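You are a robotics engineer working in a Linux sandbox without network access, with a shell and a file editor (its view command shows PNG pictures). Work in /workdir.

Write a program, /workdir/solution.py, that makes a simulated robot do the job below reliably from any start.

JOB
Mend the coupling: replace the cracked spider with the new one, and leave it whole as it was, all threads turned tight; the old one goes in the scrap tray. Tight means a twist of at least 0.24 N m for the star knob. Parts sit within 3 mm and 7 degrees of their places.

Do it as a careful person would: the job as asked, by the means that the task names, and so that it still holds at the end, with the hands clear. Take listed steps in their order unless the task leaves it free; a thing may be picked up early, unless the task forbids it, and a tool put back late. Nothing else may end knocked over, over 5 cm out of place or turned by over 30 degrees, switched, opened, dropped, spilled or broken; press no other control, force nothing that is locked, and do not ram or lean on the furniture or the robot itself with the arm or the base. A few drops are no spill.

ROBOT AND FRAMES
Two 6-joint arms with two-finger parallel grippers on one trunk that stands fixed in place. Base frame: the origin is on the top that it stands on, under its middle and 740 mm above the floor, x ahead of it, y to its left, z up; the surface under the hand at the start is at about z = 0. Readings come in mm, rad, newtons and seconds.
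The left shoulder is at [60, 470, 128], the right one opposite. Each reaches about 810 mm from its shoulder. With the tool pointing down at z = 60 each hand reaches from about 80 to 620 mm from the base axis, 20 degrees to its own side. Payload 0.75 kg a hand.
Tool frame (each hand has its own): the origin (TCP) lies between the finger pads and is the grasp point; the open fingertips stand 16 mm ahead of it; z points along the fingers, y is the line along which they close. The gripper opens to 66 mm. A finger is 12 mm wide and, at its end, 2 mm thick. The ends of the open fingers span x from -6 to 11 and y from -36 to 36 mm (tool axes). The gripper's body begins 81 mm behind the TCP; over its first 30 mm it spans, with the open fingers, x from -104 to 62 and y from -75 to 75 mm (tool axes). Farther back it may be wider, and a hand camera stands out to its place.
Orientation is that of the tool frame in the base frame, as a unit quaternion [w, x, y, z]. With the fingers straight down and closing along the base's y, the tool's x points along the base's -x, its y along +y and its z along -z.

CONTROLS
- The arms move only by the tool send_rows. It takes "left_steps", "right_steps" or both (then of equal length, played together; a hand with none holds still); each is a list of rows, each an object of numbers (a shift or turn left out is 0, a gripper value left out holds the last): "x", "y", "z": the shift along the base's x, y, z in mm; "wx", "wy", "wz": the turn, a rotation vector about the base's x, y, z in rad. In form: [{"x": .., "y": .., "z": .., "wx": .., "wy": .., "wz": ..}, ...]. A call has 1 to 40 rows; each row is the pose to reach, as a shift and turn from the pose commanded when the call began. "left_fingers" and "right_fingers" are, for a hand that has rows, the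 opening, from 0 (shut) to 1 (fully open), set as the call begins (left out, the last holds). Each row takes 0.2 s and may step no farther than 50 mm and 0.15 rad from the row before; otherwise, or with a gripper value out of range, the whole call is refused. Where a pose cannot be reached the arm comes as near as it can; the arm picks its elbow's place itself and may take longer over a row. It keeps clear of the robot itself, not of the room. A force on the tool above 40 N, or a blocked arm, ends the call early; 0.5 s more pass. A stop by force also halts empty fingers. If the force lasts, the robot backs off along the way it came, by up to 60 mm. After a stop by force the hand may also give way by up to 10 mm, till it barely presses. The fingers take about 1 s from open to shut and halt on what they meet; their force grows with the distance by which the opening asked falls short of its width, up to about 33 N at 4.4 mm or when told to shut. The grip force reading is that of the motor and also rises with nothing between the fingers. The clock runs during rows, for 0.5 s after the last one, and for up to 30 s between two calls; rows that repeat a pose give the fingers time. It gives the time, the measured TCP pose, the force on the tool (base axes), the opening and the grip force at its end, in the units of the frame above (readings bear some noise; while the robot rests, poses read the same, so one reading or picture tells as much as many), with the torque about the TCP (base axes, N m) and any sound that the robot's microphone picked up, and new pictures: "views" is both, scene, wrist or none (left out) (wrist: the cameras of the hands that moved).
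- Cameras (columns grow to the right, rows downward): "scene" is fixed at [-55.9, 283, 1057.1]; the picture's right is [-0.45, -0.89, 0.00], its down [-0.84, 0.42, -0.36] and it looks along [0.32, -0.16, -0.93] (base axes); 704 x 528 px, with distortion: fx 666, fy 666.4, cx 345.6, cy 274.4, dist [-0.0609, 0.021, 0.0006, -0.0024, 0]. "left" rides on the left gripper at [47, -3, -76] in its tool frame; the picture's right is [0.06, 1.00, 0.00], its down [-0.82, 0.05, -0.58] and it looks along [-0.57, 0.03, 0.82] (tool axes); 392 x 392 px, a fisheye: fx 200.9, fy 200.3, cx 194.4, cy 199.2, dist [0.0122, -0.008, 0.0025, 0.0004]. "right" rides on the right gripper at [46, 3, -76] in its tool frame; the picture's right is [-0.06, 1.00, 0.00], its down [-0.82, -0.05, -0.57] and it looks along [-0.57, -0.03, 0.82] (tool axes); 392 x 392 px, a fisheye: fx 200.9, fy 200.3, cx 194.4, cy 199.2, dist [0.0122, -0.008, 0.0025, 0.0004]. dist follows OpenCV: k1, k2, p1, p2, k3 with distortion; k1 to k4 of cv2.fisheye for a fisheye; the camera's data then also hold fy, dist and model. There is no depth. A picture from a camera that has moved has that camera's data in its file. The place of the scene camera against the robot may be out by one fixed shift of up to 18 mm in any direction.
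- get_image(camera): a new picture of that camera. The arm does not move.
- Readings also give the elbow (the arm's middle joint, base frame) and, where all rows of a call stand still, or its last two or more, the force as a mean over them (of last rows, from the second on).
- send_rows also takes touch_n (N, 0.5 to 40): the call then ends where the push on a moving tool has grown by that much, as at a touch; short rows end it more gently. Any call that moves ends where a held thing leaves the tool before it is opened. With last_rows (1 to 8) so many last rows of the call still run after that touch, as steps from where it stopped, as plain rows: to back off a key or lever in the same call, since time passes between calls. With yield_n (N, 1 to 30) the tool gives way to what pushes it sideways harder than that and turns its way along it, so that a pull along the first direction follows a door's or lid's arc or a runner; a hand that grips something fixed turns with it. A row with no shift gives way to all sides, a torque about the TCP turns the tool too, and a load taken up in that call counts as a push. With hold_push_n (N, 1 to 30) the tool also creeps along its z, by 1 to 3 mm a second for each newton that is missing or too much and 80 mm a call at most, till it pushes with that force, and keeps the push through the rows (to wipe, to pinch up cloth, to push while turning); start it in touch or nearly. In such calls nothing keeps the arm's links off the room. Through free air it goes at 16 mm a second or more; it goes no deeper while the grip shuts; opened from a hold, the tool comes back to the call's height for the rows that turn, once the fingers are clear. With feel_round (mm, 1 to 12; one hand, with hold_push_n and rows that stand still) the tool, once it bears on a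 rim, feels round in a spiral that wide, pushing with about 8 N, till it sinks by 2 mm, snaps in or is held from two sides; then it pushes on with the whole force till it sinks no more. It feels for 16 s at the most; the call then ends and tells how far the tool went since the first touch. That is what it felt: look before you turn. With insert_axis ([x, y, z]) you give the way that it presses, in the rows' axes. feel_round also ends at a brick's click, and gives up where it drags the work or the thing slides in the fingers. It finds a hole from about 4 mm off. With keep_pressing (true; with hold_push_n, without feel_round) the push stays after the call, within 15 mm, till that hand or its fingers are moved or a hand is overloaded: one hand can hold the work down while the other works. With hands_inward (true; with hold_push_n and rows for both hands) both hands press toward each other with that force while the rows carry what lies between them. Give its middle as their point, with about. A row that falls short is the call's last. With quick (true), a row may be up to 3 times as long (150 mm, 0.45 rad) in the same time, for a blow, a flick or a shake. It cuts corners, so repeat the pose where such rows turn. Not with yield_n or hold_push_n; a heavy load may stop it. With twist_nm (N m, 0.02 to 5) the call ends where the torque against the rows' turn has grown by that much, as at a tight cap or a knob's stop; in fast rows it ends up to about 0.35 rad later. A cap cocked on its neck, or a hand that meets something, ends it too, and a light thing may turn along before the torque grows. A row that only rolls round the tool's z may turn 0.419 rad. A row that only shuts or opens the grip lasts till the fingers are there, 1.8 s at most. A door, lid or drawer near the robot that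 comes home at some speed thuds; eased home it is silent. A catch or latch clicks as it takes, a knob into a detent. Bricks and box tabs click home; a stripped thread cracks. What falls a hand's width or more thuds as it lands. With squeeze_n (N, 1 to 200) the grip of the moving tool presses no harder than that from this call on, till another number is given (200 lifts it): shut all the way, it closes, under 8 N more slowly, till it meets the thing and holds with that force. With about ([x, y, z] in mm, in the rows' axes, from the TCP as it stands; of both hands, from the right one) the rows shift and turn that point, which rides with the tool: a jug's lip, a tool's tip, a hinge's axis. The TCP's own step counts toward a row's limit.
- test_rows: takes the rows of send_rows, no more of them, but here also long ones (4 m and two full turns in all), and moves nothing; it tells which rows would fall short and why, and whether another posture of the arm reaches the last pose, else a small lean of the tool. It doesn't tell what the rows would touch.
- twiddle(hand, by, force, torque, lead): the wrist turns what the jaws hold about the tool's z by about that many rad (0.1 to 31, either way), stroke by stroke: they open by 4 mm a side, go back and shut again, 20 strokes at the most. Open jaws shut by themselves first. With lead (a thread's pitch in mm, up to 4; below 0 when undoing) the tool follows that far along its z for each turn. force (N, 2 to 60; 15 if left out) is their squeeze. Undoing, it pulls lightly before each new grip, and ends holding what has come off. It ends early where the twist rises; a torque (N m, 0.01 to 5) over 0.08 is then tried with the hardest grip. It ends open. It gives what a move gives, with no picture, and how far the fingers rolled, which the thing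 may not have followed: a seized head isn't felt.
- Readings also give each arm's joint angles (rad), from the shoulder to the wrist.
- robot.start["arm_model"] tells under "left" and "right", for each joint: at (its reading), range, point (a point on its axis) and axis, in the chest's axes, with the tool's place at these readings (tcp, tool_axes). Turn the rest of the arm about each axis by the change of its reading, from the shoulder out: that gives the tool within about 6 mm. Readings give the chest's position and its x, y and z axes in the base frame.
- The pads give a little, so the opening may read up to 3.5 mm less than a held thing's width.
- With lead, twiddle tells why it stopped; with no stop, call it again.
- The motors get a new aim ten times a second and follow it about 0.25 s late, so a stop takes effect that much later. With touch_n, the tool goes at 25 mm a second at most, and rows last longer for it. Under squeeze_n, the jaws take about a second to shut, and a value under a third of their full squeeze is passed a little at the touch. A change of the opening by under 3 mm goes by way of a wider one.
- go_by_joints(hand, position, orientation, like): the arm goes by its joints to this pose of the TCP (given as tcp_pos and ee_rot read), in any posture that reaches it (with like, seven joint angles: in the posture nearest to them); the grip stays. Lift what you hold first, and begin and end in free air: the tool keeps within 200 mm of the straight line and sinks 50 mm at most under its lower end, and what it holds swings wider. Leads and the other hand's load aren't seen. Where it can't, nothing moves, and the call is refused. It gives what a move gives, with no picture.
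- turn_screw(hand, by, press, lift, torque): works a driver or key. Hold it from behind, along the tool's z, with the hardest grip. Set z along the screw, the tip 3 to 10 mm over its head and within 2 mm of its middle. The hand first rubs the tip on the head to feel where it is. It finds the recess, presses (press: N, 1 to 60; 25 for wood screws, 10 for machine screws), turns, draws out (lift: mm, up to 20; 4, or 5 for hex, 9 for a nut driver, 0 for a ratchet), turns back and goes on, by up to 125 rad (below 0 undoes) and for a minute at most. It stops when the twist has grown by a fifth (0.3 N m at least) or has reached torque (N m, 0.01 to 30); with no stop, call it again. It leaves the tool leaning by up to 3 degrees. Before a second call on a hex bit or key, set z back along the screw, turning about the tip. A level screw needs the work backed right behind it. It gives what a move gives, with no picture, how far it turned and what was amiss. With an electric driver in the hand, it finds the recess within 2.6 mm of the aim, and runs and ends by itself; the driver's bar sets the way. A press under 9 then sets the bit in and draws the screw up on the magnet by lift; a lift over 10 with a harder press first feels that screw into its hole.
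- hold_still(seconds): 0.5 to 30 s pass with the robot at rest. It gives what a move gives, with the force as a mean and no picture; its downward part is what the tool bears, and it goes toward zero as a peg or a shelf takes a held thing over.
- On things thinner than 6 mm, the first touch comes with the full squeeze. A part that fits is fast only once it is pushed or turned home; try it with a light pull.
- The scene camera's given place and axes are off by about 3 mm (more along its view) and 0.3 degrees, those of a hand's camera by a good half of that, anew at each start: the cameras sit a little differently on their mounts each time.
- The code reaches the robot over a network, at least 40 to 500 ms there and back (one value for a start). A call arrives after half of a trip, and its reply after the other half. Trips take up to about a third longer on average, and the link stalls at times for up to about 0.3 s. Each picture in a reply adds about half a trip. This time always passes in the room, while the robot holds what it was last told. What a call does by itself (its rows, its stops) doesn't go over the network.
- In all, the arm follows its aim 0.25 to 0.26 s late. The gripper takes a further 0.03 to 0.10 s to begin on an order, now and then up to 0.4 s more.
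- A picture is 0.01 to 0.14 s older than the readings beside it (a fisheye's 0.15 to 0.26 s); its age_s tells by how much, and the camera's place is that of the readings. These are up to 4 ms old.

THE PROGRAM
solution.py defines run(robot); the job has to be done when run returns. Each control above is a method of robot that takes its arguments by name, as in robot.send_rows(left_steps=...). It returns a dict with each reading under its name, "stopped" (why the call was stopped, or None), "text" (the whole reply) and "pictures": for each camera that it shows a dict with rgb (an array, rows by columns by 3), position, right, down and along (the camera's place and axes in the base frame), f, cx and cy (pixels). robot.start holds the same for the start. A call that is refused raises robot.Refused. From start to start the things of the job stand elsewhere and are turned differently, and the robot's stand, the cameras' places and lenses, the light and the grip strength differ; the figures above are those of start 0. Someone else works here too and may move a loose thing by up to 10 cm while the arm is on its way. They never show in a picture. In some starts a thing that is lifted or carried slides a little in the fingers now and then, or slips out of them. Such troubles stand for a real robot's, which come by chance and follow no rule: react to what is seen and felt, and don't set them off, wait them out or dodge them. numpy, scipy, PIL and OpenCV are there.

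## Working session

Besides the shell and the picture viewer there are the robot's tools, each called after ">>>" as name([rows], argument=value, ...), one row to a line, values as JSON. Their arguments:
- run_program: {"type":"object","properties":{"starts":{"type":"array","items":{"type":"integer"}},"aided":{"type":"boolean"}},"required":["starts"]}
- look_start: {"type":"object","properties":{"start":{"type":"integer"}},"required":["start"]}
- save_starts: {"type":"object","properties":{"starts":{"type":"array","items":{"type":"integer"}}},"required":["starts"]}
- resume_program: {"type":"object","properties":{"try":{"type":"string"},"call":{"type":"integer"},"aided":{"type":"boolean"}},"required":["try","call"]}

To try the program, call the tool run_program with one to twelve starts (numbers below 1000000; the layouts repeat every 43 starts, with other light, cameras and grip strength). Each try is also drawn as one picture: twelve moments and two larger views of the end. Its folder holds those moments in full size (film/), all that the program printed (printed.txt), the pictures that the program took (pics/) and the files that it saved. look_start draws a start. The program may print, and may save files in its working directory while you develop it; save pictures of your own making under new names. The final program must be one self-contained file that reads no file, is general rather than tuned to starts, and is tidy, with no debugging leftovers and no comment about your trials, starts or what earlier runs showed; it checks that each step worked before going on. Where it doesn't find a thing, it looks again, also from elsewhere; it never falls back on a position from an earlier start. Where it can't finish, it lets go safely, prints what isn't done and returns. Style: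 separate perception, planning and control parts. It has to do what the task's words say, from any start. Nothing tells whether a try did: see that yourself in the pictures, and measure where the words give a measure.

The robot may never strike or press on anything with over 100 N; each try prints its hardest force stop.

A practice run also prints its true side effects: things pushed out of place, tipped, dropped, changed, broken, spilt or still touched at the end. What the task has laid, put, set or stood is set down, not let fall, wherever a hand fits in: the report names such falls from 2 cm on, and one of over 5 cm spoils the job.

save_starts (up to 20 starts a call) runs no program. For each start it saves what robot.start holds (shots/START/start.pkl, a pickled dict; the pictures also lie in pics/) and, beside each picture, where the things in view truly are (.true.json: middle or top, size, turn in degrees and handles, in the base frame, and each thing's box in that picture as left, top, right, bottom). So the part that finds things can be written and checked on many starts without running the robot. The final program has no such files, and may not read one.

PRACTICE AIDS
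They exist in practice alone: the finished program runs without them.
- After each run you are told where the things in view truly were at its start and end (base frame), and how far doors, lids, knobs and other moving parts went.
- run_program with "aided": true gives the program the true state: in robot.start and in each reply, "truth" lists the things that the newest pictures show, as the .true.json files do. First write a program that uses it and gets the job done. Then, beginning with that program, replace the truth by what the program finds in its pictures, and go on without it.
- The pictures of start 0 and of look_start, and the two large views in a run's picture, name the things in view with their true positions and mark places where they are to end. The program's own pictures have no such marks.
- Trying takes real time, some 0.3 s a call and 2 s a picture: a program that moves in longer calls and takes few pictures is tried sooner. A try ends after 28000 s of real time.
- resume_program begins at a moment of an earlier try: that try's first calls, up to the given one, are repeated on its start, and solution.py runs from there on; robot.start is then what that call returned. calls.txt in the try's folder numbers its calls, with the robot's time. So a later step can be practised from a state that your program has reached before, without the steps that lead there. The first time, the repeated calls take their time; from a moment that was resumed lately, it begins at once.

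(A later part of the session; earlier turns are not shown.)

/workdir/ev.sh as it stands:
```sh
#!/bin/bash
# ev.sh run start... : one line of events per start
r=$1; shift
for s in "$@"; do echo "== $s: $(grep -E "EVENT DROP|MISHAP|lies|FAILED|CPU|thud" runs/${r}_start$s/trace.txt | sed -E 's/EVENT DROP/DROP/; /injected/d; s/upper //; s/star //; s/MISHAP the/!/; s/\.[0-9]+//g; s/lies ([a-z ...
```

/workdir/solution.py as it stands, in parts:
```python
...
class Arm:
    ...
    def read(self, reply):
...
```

>>> run_program(starts=[196,197,198,199,200,201,202,203,204,205,206,207], aided=true)

```text
start 196: the program ran to its end; ended at 1092 s after 570 calls; force stops 0; side effects: none; picture: runs/033_start196/film.png
truly, at the start (base frame, mm): new spider middle [72.0, 181.0, 8.0], turned -50.0 degrees; upper hub middle [245.0, 50.0, 114.0], turned -90.0 degrees; bearing bridge middle [245.0, 50.0, 131.0], turned -90.0 degrees; star knob middle [245.0, 125.0, 148.0], turned -90.0 degrees; star knob middle [245.0, -25.0, 148.0], turned -90.0 degrees; cracked spider middle [245.0, 50.0, 83.0], turned -90.0 degrees; scrap tray top [345.0, -200.0, 4.0], turned -94.0 degrees; leaflet middle [434.0, 378.0, 133.0], turned -81.0 degrees; scrap tray middle [345.0, -200.0, 15.0], turned -94.0 degrees; inner plate middle [305.0, -400.0, 16.0], turned -89.0 degrees; inner plate middle [365.0, -400.0, 16.0], turned -92.0 degrees; plate rest middle [365.0, -400.0, 7.0], turned -90.0 degrees
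truly, at the end (base frame, mm): new spider middle [245.0, 50.0, 83.0], turned -29.0 degrees; upper hub middle [244.0, 50.0, 114.0], turned -89.0 degrees; bearing bridge middle [244.0, 50.0, 131.0], turned -90.0 degrees; star knob middle [245.0, 125.0, 147.0], turned 116.0 degrees; star knob middle [245.0, -25.0, 147.0], turned 128.0 degrees; cracked spider middle [344.0, -199.0, 12.0], turned -45.0 degrees; scrap tray top [345.0, -200.0, 4.0], turned -94.0 degrees; inner plate middle [305.0, -400.0, 16.0], turned -89.0 degrees; pin link middle [210.0, -505.0, 23.0], turned -93.0 degrees; leaflet middle [434.0, 378.0, 133.0], turned -81.0 degrees; inner plate middle [365.0, -400.0, 16.0], turned -92.0 degrees; plate rest middle [365.0, -400.0, 7.0], turned -90.0 degrees; inner plate middle [425.0, -400.0, 16.0], turned -89.0 degrees; pin link middle [210.0, -635.0, 23.0], turned -86.0 degrees; bush link middle [415.0, -520.0, 14.0], turned -88.0 degrees; scrap tray middle [345.0, -200.0, 15.0], turned -94.0 degrees
The coupling is mended.

start 197: the program ran to its end; ended at 1161 s after 598 calls; force stops 0; side effects: none; picture: runs/033_start197/film.png
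truly, at the start (base frame, mm): new spider middle [282.0, -33.0, 8.0], turned 75.0 degrees; upper hub middle [295.0, 100.0, 114.0], turned -90.0 degrees; bearing bridge middle [295.0, 100.0, 131.0], turned -90.0 degrees; star knob middle [295.0, 175.0, 148.0], turned -90.0 degrees; star knob middle [295.0, 25.0, 148.0], turned -90.0 degrees; cracked spider middle [295.0, 100.0, 83.0], turned -90.0 degrees; scrap tray top [395.0, -150.0, 4.0], turned -94.0 degrees; scrap tray middle [395.0, -150.0, 15.0], turned -94.0 degrees; leaflet middle [572.0, 345.0, 133.0], turned -96.0 degrees; inner plate middle [355.0, -350.0, 16.0], turned -89.0 degrees; inner plate middle [415.0, -350.0, 16.0], turned -92.0 degrees; plate rest middle [415.0, -350.0, 7.0], turned -90.0 degrees; inner plate middle [475.0, -350.0, 16.0], turned -89.0 degrees
truly, at the end (base frame, mm): new spider middle [295.0, 100.0, 83.0], turned 91.0 degrees; upper hub middle [295.0, 100.0, 114.0], turned -89.0 degrees; bearing bridge middle [294.0, 101.0, 131.0], turned -90.0 degrees; star knob middle [295.0, 175.0, 147.0], turned 71.0 degrees; star knob middle [295.0, 25.0, 147.0], turned 58.0 degrees; cracked spider middle [395.0, -152.0, 12.0], turned 176.0 degrees; scrap tray top [395.0, -150.0, 4.0], turned -94.0 degrees; pin link middle [260.0, -455.0, 23.0], turned -93.0 degrees; inner plate middle [355.0, -350.0, 16.0], turned -89.0 degrees; pin link middle [260.0, -585.0, 23.0], turned -86.0 degrees; inner plate middle [415.0, -350.0, 16.0], turned -92.0 degrees; plate rest middle [415.0, -350.0, 7.0], turned -90.0 degrees; bush link middle [465.0, -470.0, 14.0], turned -88.0 degrees; inner plate middle [475.0, -350.0, 16.0], turned -89.0 degrees; pin cap middle [260.0, -705.0, 8.0], turned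 90.0 degrees; leaflet middle [572.0, 345.0, 133.0], turned -96.0 degrees
The coupling is mended.

start 198: the program ran to its end; ended at 1098 s after 556 calls; force stops 0; side effects: none; picture: runs/033_start198/film.png
truly, at the start (base frame, mm): new spider middle [186.0, 249.0, 8.0], turned 173.0 degrees; upper hub middle [245.0, 50.0, 114.0], turned -90.0 degrees; bearing bridge middle [245.0, 50.0, 131.0], turned -90.0 degrees; star knob middle [245.0, 125.0, 148.0], turned -90.0 degrees; star knob middle [245.0, -25.0, 148.0], turned -90.0 degrees; cracked spider middle [245.0, 50.0, 83.0], turned -90.0 degrees; scrap tray top [345.0, -200.0, 4.0], turned -94.0 degrees; leaflet middle [473.0, 227.0, 133.0], turned -104.0 degrees; scrap tray middle [345.0, -200.0, 15.0], turned -94.0 degrees
truly, at the end (base frame, mm): new spider middle [245.0, 50.0, 83.0], turned 150.0 degrees; upper hub middle [245.0, 50.0, 114.0], turned -90.0 degrees; bearing bridge middle [245.0, 50.0, 131.0], turned -90.0 degrees; star knob middle [245.0, 125.0, 147.0], turned 120.0 degrees; star knob middle [245.0, -25.0, 147.0], turned 66.0 degrees; cracked spider middle [343.0, -201.0, 12.0], turned -64.0 degrees; scrap tray top [345.0, -200.0, 4.0], turned -94.0 degrees; inner plate middle [305.0, -400.0, 16.0], turned -89.0 degrees; pin link middle [210.0, -505.0, 23.0], turned -93.0 degrees; inner plate middle [365.0, -400.0, 16.0], turned -92.0 degrees; plate rest middle [365.0, -400.0, 7.0], turned -90.0 degrees; inner plate middle [425.0, -400.0, 16.0], turned -89.0 degrees; pin link middle [210.0, -635.0, 23.0], turned -86.0 degrees; bush link middle [415.0, -520.0, 14.0], turned -88.0 degrees; leaflet middle [473.0, 227.0, 133.0], turned -104.0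 degrees; scrap tray middle [345.0, -200.0, 15.0], turned -94.0 degrees
The coupling is mended.

start 199: the program ran to its end; ended at 1010 s after 511 calls; force stops 0; side effects: none; picture: runs/033_start199/film.png
truly, at the start (base frame, mm): new spider middle [116.0, -64.0, 8.0], turned -159.0 degrees; upper hub middle [245.0, -50.0, 114.0], turned -90.0 degrees; bearing bridge middle [245.0, -50.0, 131.0], turned -90.0 degrees; star knob middle [245.0, 25.0, 148.0], turned -90.0 degrees; star knob middle [245.0, -125.0, 148.0], turned -90.0 degrees; cracked spider middle [245.0, -50.0, 83.0], turned -90.0 degrees; scrap tray top [345.0, -300.0, 4.0], turned -94.0 degrees; scrap tray middle [345.0, -300.0, 15.0], turned -94.0 degrees; inner plate middle [305.0, -500.0, 16.0], turned -89.0 degrees; inner plate middle [365.0, -500.0, 16.0], turned -92.0 degrees; plate rest middle [365.0, -500.0, 7.0], turned -90.0 degrees; inner plate middle [425.0, -500.0, 16.0], turned -89.0 degrees
truly, at the end (base frame, mm): new spider middle [245.0, -50.0, 83.0], turned -30.0 degrees; upper hub middle [245.0, -51.0, 114.0], turned -90.0 degrees; bearing bridge middle [245.0, -50.0, 131.0], turned -90.0 degrees; star knob middle [245.0, 25.0, 147.0], turned 116.0 degrees; star knob middle [245.0, -125.0, 147.0], turned 62.0 degrees; cracked spider middle [344.0, -301.0, 12.0], turned 176.0 degrees; scrap tray top [345.0, -300.0, 4.0], turned -94.0 degrees; inner plate middle [305.0, -500.0, 16.0], turned -89.0 degrees; inner plate middle [365.0, -500.0, 16.0], turned -92.0 degrees; plate rest middle [365.0, -500.0, 7.0], turned -90.0 degrees; pin link middle [210.0, -605.0, 23.0], turned -93.0 degrees; scrap tray middle [345.0, -300.0, 15.0],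 turned -94.0 degrees; inner plate middle [425.0, -500.0, 16.0], turned -89.0 degrees; bush link middle [415.0, -620.0, 14.0], turned -88.0 degrees; pin link middle [210.0, -735.0, 23.0], turned -86.0 degrees
The coupling is mended.

start 200: the program ran to its end; ended at 1115 s after 575 calls; force stops 0; side effects: none; picture: runs/033_start200/film.png
truly, at the start (base frame, mm): new spider middle [403.0, 74.0, 8.0], turned 3.0 degrees; upper hub middle [245.0, 50.0, 114.0], turned -90.0 degrees; bearing bridge middle [245.0, 50.0, 131.0], turned -90.0 degrees; star knob middle [245.0, 125.0, 148.0], turned -90.0 degrees; star knob middle [245.0, -25.0, 148.0], turned -90.0 degrees; cracked spider middle [245.0, 50.0, 83.0], turned -90.0 degrees; scrap tray top [345.0, -200.0, 4.0], turned -94.0 degrees; scrap tray middle [345.0, -200.0, 15.0], turned -94.0 degrees; leaflet middle [502.0, 357.0, 133.0], turned -86.0 degrees; inner plate middle [305.0, -400.0, 16.0], turned -89.0 degrees; inner plate middle [365.0, -400.0, 16.0], turned -92.0 degrees; plate rest middle [365.0, -400.0, 7.0], turned -90.0 degrees; inner plate middle [425.0, -400.0, 16.0], turned -89.0 degrees
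truly, at the end (base frame, mm): new spider middle [245.0, 50.0, 83.0], turned 30.0 degrees; upper hub middle [244.0, 50.0, 114.0], turned -90.0 degrees; bearing bridge middle [244.0, 49.0, 131.0], turned -90.0 degrees; star knob middle [245.0, 125.0, 147.0], turned 57.0 degrees; star knob middle [245.0, -25.0, 147.0], turned 7.0 degrees; cracked spider middle [344.0, -200.0, 12.0], turned -4.0 degrees; scrap tray top [345.0, -200.0, 4.0], turned -94.0 degrees; inner plate middle [305.0, -400.0, 16.0], turned -89.0 degrees; pin link middle [210.0, -505.0, 23.0], turned -93.0 degrees; inner plate middle [365.0, -400.0, 16.0], turned -92.0 degrees; plate rest middle [365.0, -400.0, 7.0], turned -90.0 degrees; inner plate middle [425.0, -400.0, 16.0], turned -89.0 degrees; pin link middle [210.0, -635.0, 23.0], turned -86.0 degrees; bush link middle [415.0, -520.0, 14.0], turned -88.0 degrees; leaflet middle [502.0, 357.0, 133.0], turned -86.0 degrees; scrap tray middle [345.0, -200.0, 15.0], turned -94.0 degrees
The coupling is mended.

start 201: the program ran to its end; ended at 1141 s after 556 calls; force stops 0; side effects: none; picture: runs/033_start201/film.png
truly, at the start (base frame, mm): new spider middle [320.0, 161.0, 8.0], turned 65.0 degrees; upper hub middle [295.0, 0.0, 114.0], turned -90.0 degrees; bearing bridge middle [295.0, 0.0, 131.0], turned -90.0 degrees; star knob middle [295.0, 75.0, 148.0], turned -90.0 degrees; star knob middle [295.0, -75.0, 148.0], turned -90.0 degrees; cracked spider middle [295.0, 0.0, 83.0], turned -90.0 degrees; scrap tray top [395.0, -250.0, 4.0], turned -94.0 degrees; scrap tray middle [395.0, -250.0, 15.0], turned -94.0 degrees; leaflet middle [586.0, 83.0, 133.0], turned -93.0 degrees
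truly, at the end (base frame, mm): new spider middle [295.0, 0.0, 83.0], turned -90.0 degrees; upper hub middle [295.0, 0.0, 114.0], turned -89.0 degrees; bearing bridge middle [295.0, -1.0, 131.0], turned -90.0 degrees; star knob middle [295.0, 75.0, 147.0], turned 121.0 degrees; star knob middle [295.0, -75.0, 147.0], turned 61.0 degrees; cracked spider middle [394.0, -250.0, 12.0], turned -4.0 degrees; scrap tray top [396.0, -250.0, 4.0], turned -94.0 degrees; inner plate middle [355.0, -450.0, 16.0], turned -89.0 degrees; pin link middle [260.0, -555.0, 23.0], turned -93.0 degrees; inner plate middle [415.0, -450.0, 16.0], turned -92.0 degrees; plate rest middle [415.0, -450.0, 7.0], turned -90.0 degrees; inner plate middle [475.0, -450.0, 16.0], turned -89.0 degrees; pin link middle [260.0, -685.0, 23.0], turned -86.0 degrees; scrap tray middle [396.0, -250.0, 15.0], turned -94.0 degrees; bush link middle [465.0, -570.0, 14.0], turned -88.0 degrees; bush link middle [469.0, -700.0, 14.0], turned -94.0 degrees
The coupling is mended.

start 202: the program ran to its end; ended at 1211 s after 547 calls; force stops 0; side effects: none; picture: runs/033_start202/film.png
truly, at the start (base frame, mm): new spider middle [115.0, 218.0, 8.0], turned -43.0 degrees; upper hub middle [245.0, 50.0, 114.0], turned -90.0 degrees; bearing bridge middle [245.0, 50.0, 131.0], turned -90.0 degrees; star knob middle [245.0, 125.0, 148.0], turned -90.0 degrees; star knob middle [245.0, -25.0, 148.0], turned -90.0 degrees; cracked spider middle [245.0, 50.0, 83.0], turned -90.0 degrees; scrap tray top [345.0, -200.0, 4.0], turned -94.0 degrees; leaflet middle [419.0, 196.0, 133.0], turned -90.0 degrees; scrap tray middle [345.0, -200.0, 15.0], turned -94.0 degrees; inner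 plate middle [305.0, -400.0, 16.0], turned -89.0 degrees; inner plate middle [365.0, -400.0, 16.0], turned -92.0 degrees; plate rest middle [365.0, -400.0, 7.0], turned -90.0 degrees; inner plate middle [425.0, -400.0, 16.0], turned -89.0 degrees
truly, at the end (base frame, mm): new spider middle [245.0, 50.0, 83.0], turned -90.0 degrees; upper hub middle [245.0, 49.0, 114.0], turned -90.0 degrees; bearing bridge middle [245.0, 50.0, 131.0], turned -90.0 degrees; star knob middle [245.0, 125.0, 147.0], turned 56.0 degrees; star knob middle [245.0, -25.0, 147.0], turned 65.0 degrees; cracked spider middle [345.0, -200.0, 12.0], turned -164.0 degrees; scrap tray top [346.0, -199.0, 4.0], turned -94.0 degrees; inner plate middle [305.0, -400.0, 16.0], turned -89.0 degrees; pin link middle [210.0, -505.0, 23.0], turned -93.0 degrees; inner plate middle [365.0, -400.0, 16.0], turned -92.0 degrees; plate rest middle [365.0, -400.0, 7.0], turned -90.0 degrees; inner plate middle [425.0, -400.0, 16.0], turned -89.0 degrees; pin link middle [210.0, -635.0, 23.0], turned -86.0 degrees; bush link middle [415.0, -520.0, 14.0], turned -88.0 degrees; leaflet middle [419.0, 196.0, 133.0], turned -90.0 degrees; scrap tray middle [346.0, -199.0, 15.0], turned -94.0 degrees
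The coupling is mended.

start 203: the program ran to its end; ended at 1417 s after 587 calls; force stops 0; side effects: none; picture: runs/033_start203/film.png
truly, at the start (base frame, mm): new spider middle [324.0, 213.0, 8.0], turned 55.0 degrees; upper hub middle [245.0, 50.0, 114.0], turned -90.0 degrees; bearing bridge middle [245.0, 50.0, 131.0], turned -90.0 degrees; star knob middle [245.0, 125.0, 148.0], turned -90.0 degrees; star knob middle [245.0, -25.0, 148.0], turned -90.0 degrees; cracked spider middle [245.0, 50.0, 83.0], turned -90.0 degrees; scrap tray top [345.0, -200.0, 4.0], turned -94.0 degrees; inner plate middle [305.0, -400.0, 16.0], turned -89.0 degrees; inner plate middle [365.0, -400.0, 16.0], turned -92.0 degrees; pin link middle [210.0, -505.0, 23.0], turned -93.0 degrees; plate rest middle [365.0, -400.0, 7.0], turned -90.0 degrees; inner plate middle [425.0, -400.0, 16.0], turned -89.0 degrees; bush link middle [415.0, -520.0, 14.0], turned -88.0 degrees; leaflet middle [518.0, 334.0, 133.0], turned -89.0 degrees; pin link middle [210.0, -635.0, 23.0], turned -86.0 degrees; bush link middle [419.0, -650.0, 14.0], turned -94.0 degrees
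truly, at the end (base frame, mm): new spider middle [245.0, 50.0, 83.0], turned 150.0 degrees; upper hub middle [245.0, 49.0, 114.0], turned -90.0 degrees; bearing bridge middle [245.0, 49.0, 131.0], turned -90.0 degrees; star knob middle [245.0, 125.0, 147.0], turned 60.0 degrees; star knob middle [245.0, -25.0, 147.0], turned 68.0 degrees; cracked spider middle [346.0, -199.0, 12.0], turned 16.0 degrees; scrap tray top [346.0, -200.0, 4.0], turned -94.0 degrees; inner plate middle [305.0, -400.0, 16.0], turned -89.0 degrees; pin link middle [210.0, -505.0, 23.0], turned -93.0 degrees; inner plate middle [365.0, -400.0, 16.0], turned -92.0 degrees; plate rest middle [365.0, -400.0, 7.0], turned -90.0 degrees; inner plate middle [425.0, -400.0, 16.0], turned -89.0 degrees; pin link middle [210.0, -635.0, 23.0], turned -86.0 degrees; bush link middle [415.0, -520.0, 14.0], turned -88.0 degrees; leaflet middle [518.0, 334.0, 133.0], turned -89.0 degrees; scrap tray middle [346.0, -200.0, 15.0], turned -94.0 degrees
The coupling is mended.

start 204: the program ran to its end; ended at 1122 s after 556 calls; force stops 0; side effects: none; picture: runs/033_start204/film.png
truly, at the start (base frame, mm): new spider middle [217.0, 276.0, 8.0], turned -88.0 degrees; upper hub middle [245.0, 50.0, 114.0], turned -90.0 degrees; bearing bridge middle [245.0, 50.0, 131.0], turned -90.0 degrees; star knob middle [245.0, 125.0, 148.0], turned -90.0 degrees; star knob middle [245.0, -25.0, 148.0], turned -90.0 degrees; cracked spider middle [245.0, 50.0, 83.0], turned -90.0 degrees; scrap tray top [345.0, -200.0, 4.0], turned -94.0 degrees; inner plate middle [305.0, -400.0, 16.0], turned -89.0 degrees; inner plate middle [365.0, -400.0, 16.0], turned -92.0 degrees;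 pin link middle [210.0, -505.0, 23.0], turned -93.0 degrees; leaflet middle [458.0, 377.0, 133.0], turned -90.0 degrees; plate rest middle [365.0, -400.0, 7.0], turned -90.0 degrees; inner plate middle [425.0, -400.0, 16.0], turned -89.0 degrees; bush link middle [415.0, -520.0, 14.0], turned -88.0 degrees; pin link middle [210.0, -635.0, 23.0], turned -86.0 degrees; bush link middle [419.0, -650.0, 14.0], turned -94.0 degrees
truly, at the end (base frame, mm): new spider middle [245.0, 50.0, 83.0], turned -89.0 degrees; upper hub middle [245.0, 50.0, 114.0], turned -88.0 degrees; bearing bridge middle [244.0, 50.0, 131.0], turned -90.0 degrees; star knob middle [245.0, 125.0, 147.0], turned 121.0 degrees; star knob middle [245.0, -25.0, 147.0], turned -11.0 degrees; cracked spider middle [345.0, -201.0, 12.0], turned 5.0 degrees; scrap tray top [346.0, -199.0, 4.0], turned -94.0 degrees; inner plate middle [305.0, -400.0, 16.0], turned -89.0 degrees; pin link middle [210.0, -505.0, 23.0], turned -93.0 degrees; inner plate middle [365.0, -400.0, 16.0], turned -92.0 degrees; leaflet middle [458.0, 377.0, 133.0], turned -90.0 degrees; plate rest middle [365.0, -400.0, 7.0], turned -90.0 degrees; inner plate middle [425.0, -400.0, 16.0], turned -89.0 degrees; pin link middle [210.0, -635.0, 23.0], turned -86.0 degrees; bush link middle [415.0, -520.0, 14.0], turned -88.0 degrees; scrap tray middle [346.0, -199.0, 15.0], turned -94.0 degrees
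The coupling is mended.

start 205: the program ran to its end; ended at 1133 s after 592 calls; force stops 0; side effects: none; picture: runs/033_start205/film.png
truly, at the start (base frame, mm): new spider middle [189.0, -54.0, 8.0], turned 1.0 degrees; upper hub middle [295.0, 0.0, 114.0], turned -90.0 degrees; bearing bridge middle [295.0, 0.0, 131.0], turned -90.0 degrees; star knob middle [295.0, 75.0, 148.0], turned -90.0 degrees; star knob middle [295.0, -75.0, 148.0], turned -90.0 degrees; cracked spider middle [295.0, 0.0, 83.0], turned -90.0 degrees; scrap tray top [395.0, -250.0, 4.0], turned -94.0 degrees; scrap tray middle [395.0, -250.0, 15.0], turned -94.0 degrees; leaflet middle [499.0, 278.0, 133.0], turned -101.0 degrees; inner plate middle [355.0, -450.0, 16.0], turned -89.0 degrees
truly, at the end (base frame, mm): new spider middle [295.0, 0.0, 83.0], turned 90.0 degrees; upper hub middle [295.0, -1.0, 114.0], turned -89.0 degrees; bearing bridge middle [295.0, -1.0, 131.0], turned -90.0 degrees; star knob middle [295.0, 75.0, 147.0], turned 61.0 degrees; star knob middle [295.0, -75.0, 147.0], turned 121.0 degrees; cracked spider middle [392.0, -251.0, 12.0], turned 116.0 degrees; scrap tray top [395.0, -250.0, 4.0], turned -94.0 degrees; inner plate middle [355.0, -450.0, 16.0], turned -89.0 degrees; pin link middle [260.0, -555.0, 23.0], turned -93.0 degrees; inner plate middle [415.0, -450.0, 16.0], turned -92.0 degrees; plate rest middle [415.0, -450.0, 7.0], turned -90.0 degrees; leaflet middle [499.0, 278.0, 133.0], turned -101.0 degrees; inner plate middle [475.0, -450.0, 16.0], turned -89.0 degrees; pin link middle [260.0, -685.0, 23.0], turned -86.0 degrees; scrap tray middle [395.0, -250.0, 15.0], turned -94.0 degrees; bush link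 middle [465.0, -570.0, 14.0], turned -88.0 degrees
The coupling is mended.

start 206: the program ran to its end; ended at 1160 s after 540 calls; force stops 0; side effects: none; picture: runs/033_start206/film.png
truly, at the start (base frame, mm): new spider middle [110.0, 179.0, 8.0], turned -143.0 degrees; upper hub middle [295.0, 100.0, 114.0], turned -90.0 degrees; bearing bridge middle [295.0, 100.0, 131.0], turned -90.0 degrees; star knob middle [295.0, 175.0, 148.0], turned -90.0 degrees; star knob middle [295.0, 25.0, 148.0], turned -90.0 degrees; cracked spider middle [295.0, 100.0, 83.0], turned -90.0 degrees; scrap tray top [395.0, -150.0, 4.0], turned -94.0 degrees; pin link middle [260.0, -455.0, 23.0], turned -93.0 degrees; inner plate middle [355.0, -350.0, 16.0], turned -89.0 degrees; pin link middle [260.0, -585.0, 23.0], turned -86.0 degrees; inner plate middle [415.0, -350.0, 16.0], turned -92.0 degrees; bush link middle [465.0, -470.0, 14.0], turned -88.0 degrees; plate rest middle [415.0, -350.0, 7.0], turned -90.0 degrees; leaflet middle [547.0, 305.0, 133.0], turned -98.0 degrees; inner plate middle [475.0, -350.0, 16.0], turned -89.0 degrees; bush link middle [469.0, -600.0, 14.0], turned -94.0 degrees
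truly, at the end (base frame, mm): new spider middle [295.0, 100.0, 83.0], turned -150.0 degrees; upper hub middle [295.0, 101.0, 114.0], turned -90.0 degrees; bearing bridge middle [294.0, 101.0, 131.0], turned -90.0 degrees; star knob middle [295.0, 175.0, 147.0], turned 69.0 degrees; star knob middle [295.0, 25.0, 147.0], turned 119.0 degrees; cracked spider middle [393.0, -154.0, 12.0], turned 56.0 degrees; scrap tray top [395.0, -150.0, 4.0], turned -94.0 degrees; pin link middle [260.0, -455.0, 23.0], turned -93.0 degrees; inner plate middle [355.0, -350.0, 16.0], turned -89.0 degrees; pin link middle [260.0, -585.0, 23.0], turned -86.0 degrees; inner plate middle [415.0, -350.0, 16.0], turned -92.0 degrees; plate rest middle [415.0, -350.0, 7.0], turned -90.0 degrees; bush link middle [465.0, -470.0, 14.0], turned -88.0 degrees; inner plate middle [475.0, -350.0, 16.0], turned -89.0 degrees; pin cap middle [260.0, -705.0, 8.0], turned 90.0 degrees; leaflet middle [547.0, 305.0, 133.0], turned -98.0 degrees
The coupling is mended.

start 207: the program ran to its end; ended at 1140 s after 603 calls; force stops 0; side effects: none; picture: runs/033_start207/film.png
truly, at the start (base frame, mm): new spider middle [278.0, 252.0, 8.0], turned -175.0 degrees; upper hub middle [245.0, -50.0, 114.0], turned -90.0 degrees; bearing bridge middle [245.0, -50.0, 131.0], turned -90.0 degrees; star knob middle [245.0, 25.0, 148.0], turned -90.0 degrees; star knob middle [245.0, -125.0, 148.0], turned -90.0 degrees; cracked spider middle [245.0, -50.0, 83.0], turned -90.0 degrees; scrap tray top [345.0, -300.0, 4.0], turned -94.0 degrees; scrap tray middle [345.0, -300.0, 15.0], turned -94.0 degrees; leaflet middle [554.0, 88.0, 133.0], turned -92.0 degrees; inner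 plate middle [305.0, -500.0, 16.0], turned -89.0 degrees; inner plate middle [365.0, -500.0, 16.0], turned -92.0 degrees; plate rest middle [365.0, -500.0, 7.0], turned -90.0 degrees; inner plate middle [425.0, -500.0, 16.0], turned -89.0 degrees
truly, at the end (base frame, mm): new spider middle [245.0, -50.0, 83.0], turned -30.0 degrees; upper hub middle [245.0, -50.0, 114.0], turned -90.0 degrees; bearing bridge middle [245.0, -50.0, 131.0], turned -90.0 degrees; star knob middle [245.0, 25.0, 147.0], turned 98.0 degrees; star knob middle [245.0, -125.0, 147.0], turned 119.0 degrees; cracked spider middle [343.0, -302.0, 12.0], turned 176.0 degrees; scrap tray top [345.0, -300.0, 4.0], turned -94.0 degrees; inner plate middle [305.0, -500.0, 16.0], turned -89.0 degrees; inner plate middle [365.0, -500.0, 16.0], turned -92.0 degrees; plate rest middle [365.0, -500.0, 7.0], turned -90.0 degrees; pin link middle [210.0, -605.0, 23.0], turned -93.0 degrees; scrap tray middle [345.0, -300.0, 15.0], turned -94.0 degrees; inner plate middle [425.0, -500.0, 16.0], turned -89.0 degrees; bush link middle [415.0, -620.0, 14.0], turned -88.0 degrees; pin link middle [210.0, -735.0, 23.0], turned -86.0 degrees
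The coupling is mended.
```

```bash
cd /workdir && cp bak/final032.py solution.py; ./ev.sh 033 196 197 198 199 200 201 202 203 204 205 206 207; python3 - <<'E'
import glob,re,numpy as np
last=[]
for f in sorted(glob.glob('/workdir/runs/03[13]_*/trace.txt')):
    T=open(f).read()
    for m in re.finditer(r'tight \[([^\]]*)\]',T):
        t=np.array(m[1].split(),float)
        if t[-2:].mean()>=0.495: last.append((t[-1],len(t),f.split('/')[3]))
a=np.array([x[0] for x in last]); print(len(a),a.min(),np.median(a),a.max())
E
```

```text
== 196: 570:CPU 27;
== 197: 598:CPU 29;
== 198: 556:CPU 26;
== 199: 511:CPU 24;
== 200: 575:CPU 27;
== 201: 556:CPU 28;
== 202: 547:CPU 25;
== 203: 587:CPU 27;
== 204: 556:CPU 26;
== 205: 215:! cracked spider is not where it was;592:CPU 29;
== 206: 540:CPU 26;
== 207: 330:! bridge is not where it was;603:CPU 29;
34 0.49 0.57 0.7
```

```bash
cd /workdir && cmp solution.py bak/final032.py && echo "final in place"; grep -nE "TRACE|truth|open\(|pickle|import os|debug|trial run|start [0-9]" solution.py; sed -n 1,32p solution.py
```

```text
final in place
"""Mends the jaw coupling: takes off the star knobs, the bridge and the upper hub, puts the cracked spider in the
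scrap tray, fits the new one, puts everything back and turns the knobs tight.

Perception fits models of the parts to the pictures. The fixture's pose defines the frame of all work, and each
sight of it corrects the arms' own readings. Planning chooses grips, free places and ways between them.
Control carries out the steps, checks each one by eye or by feel, and tries again where it has gone wrong.
"""

import contextlib
import copy
import itertools
from dataclasses import dataclass, field, replace
from functools import partial
from operator import attrgetter, itemgetter

import cv2
import numpy as np
from scipy import linalg, ndimage, spatial
from scipy.spatial.transform import Rotation

# ======================================================================================
# Geometry. Lengths are in mm and angles in rad; a pose is a 4 x 4 matrix.
# ======================================================================================

DEG = np.pi / 180
UP = np.array([0.0, 0.0, 1.0])


def pose(position=(0, 0, 0), rotation=None):
    T = np.eye(4)
    T[:3, 3] = position
    if rotation is not None:
```

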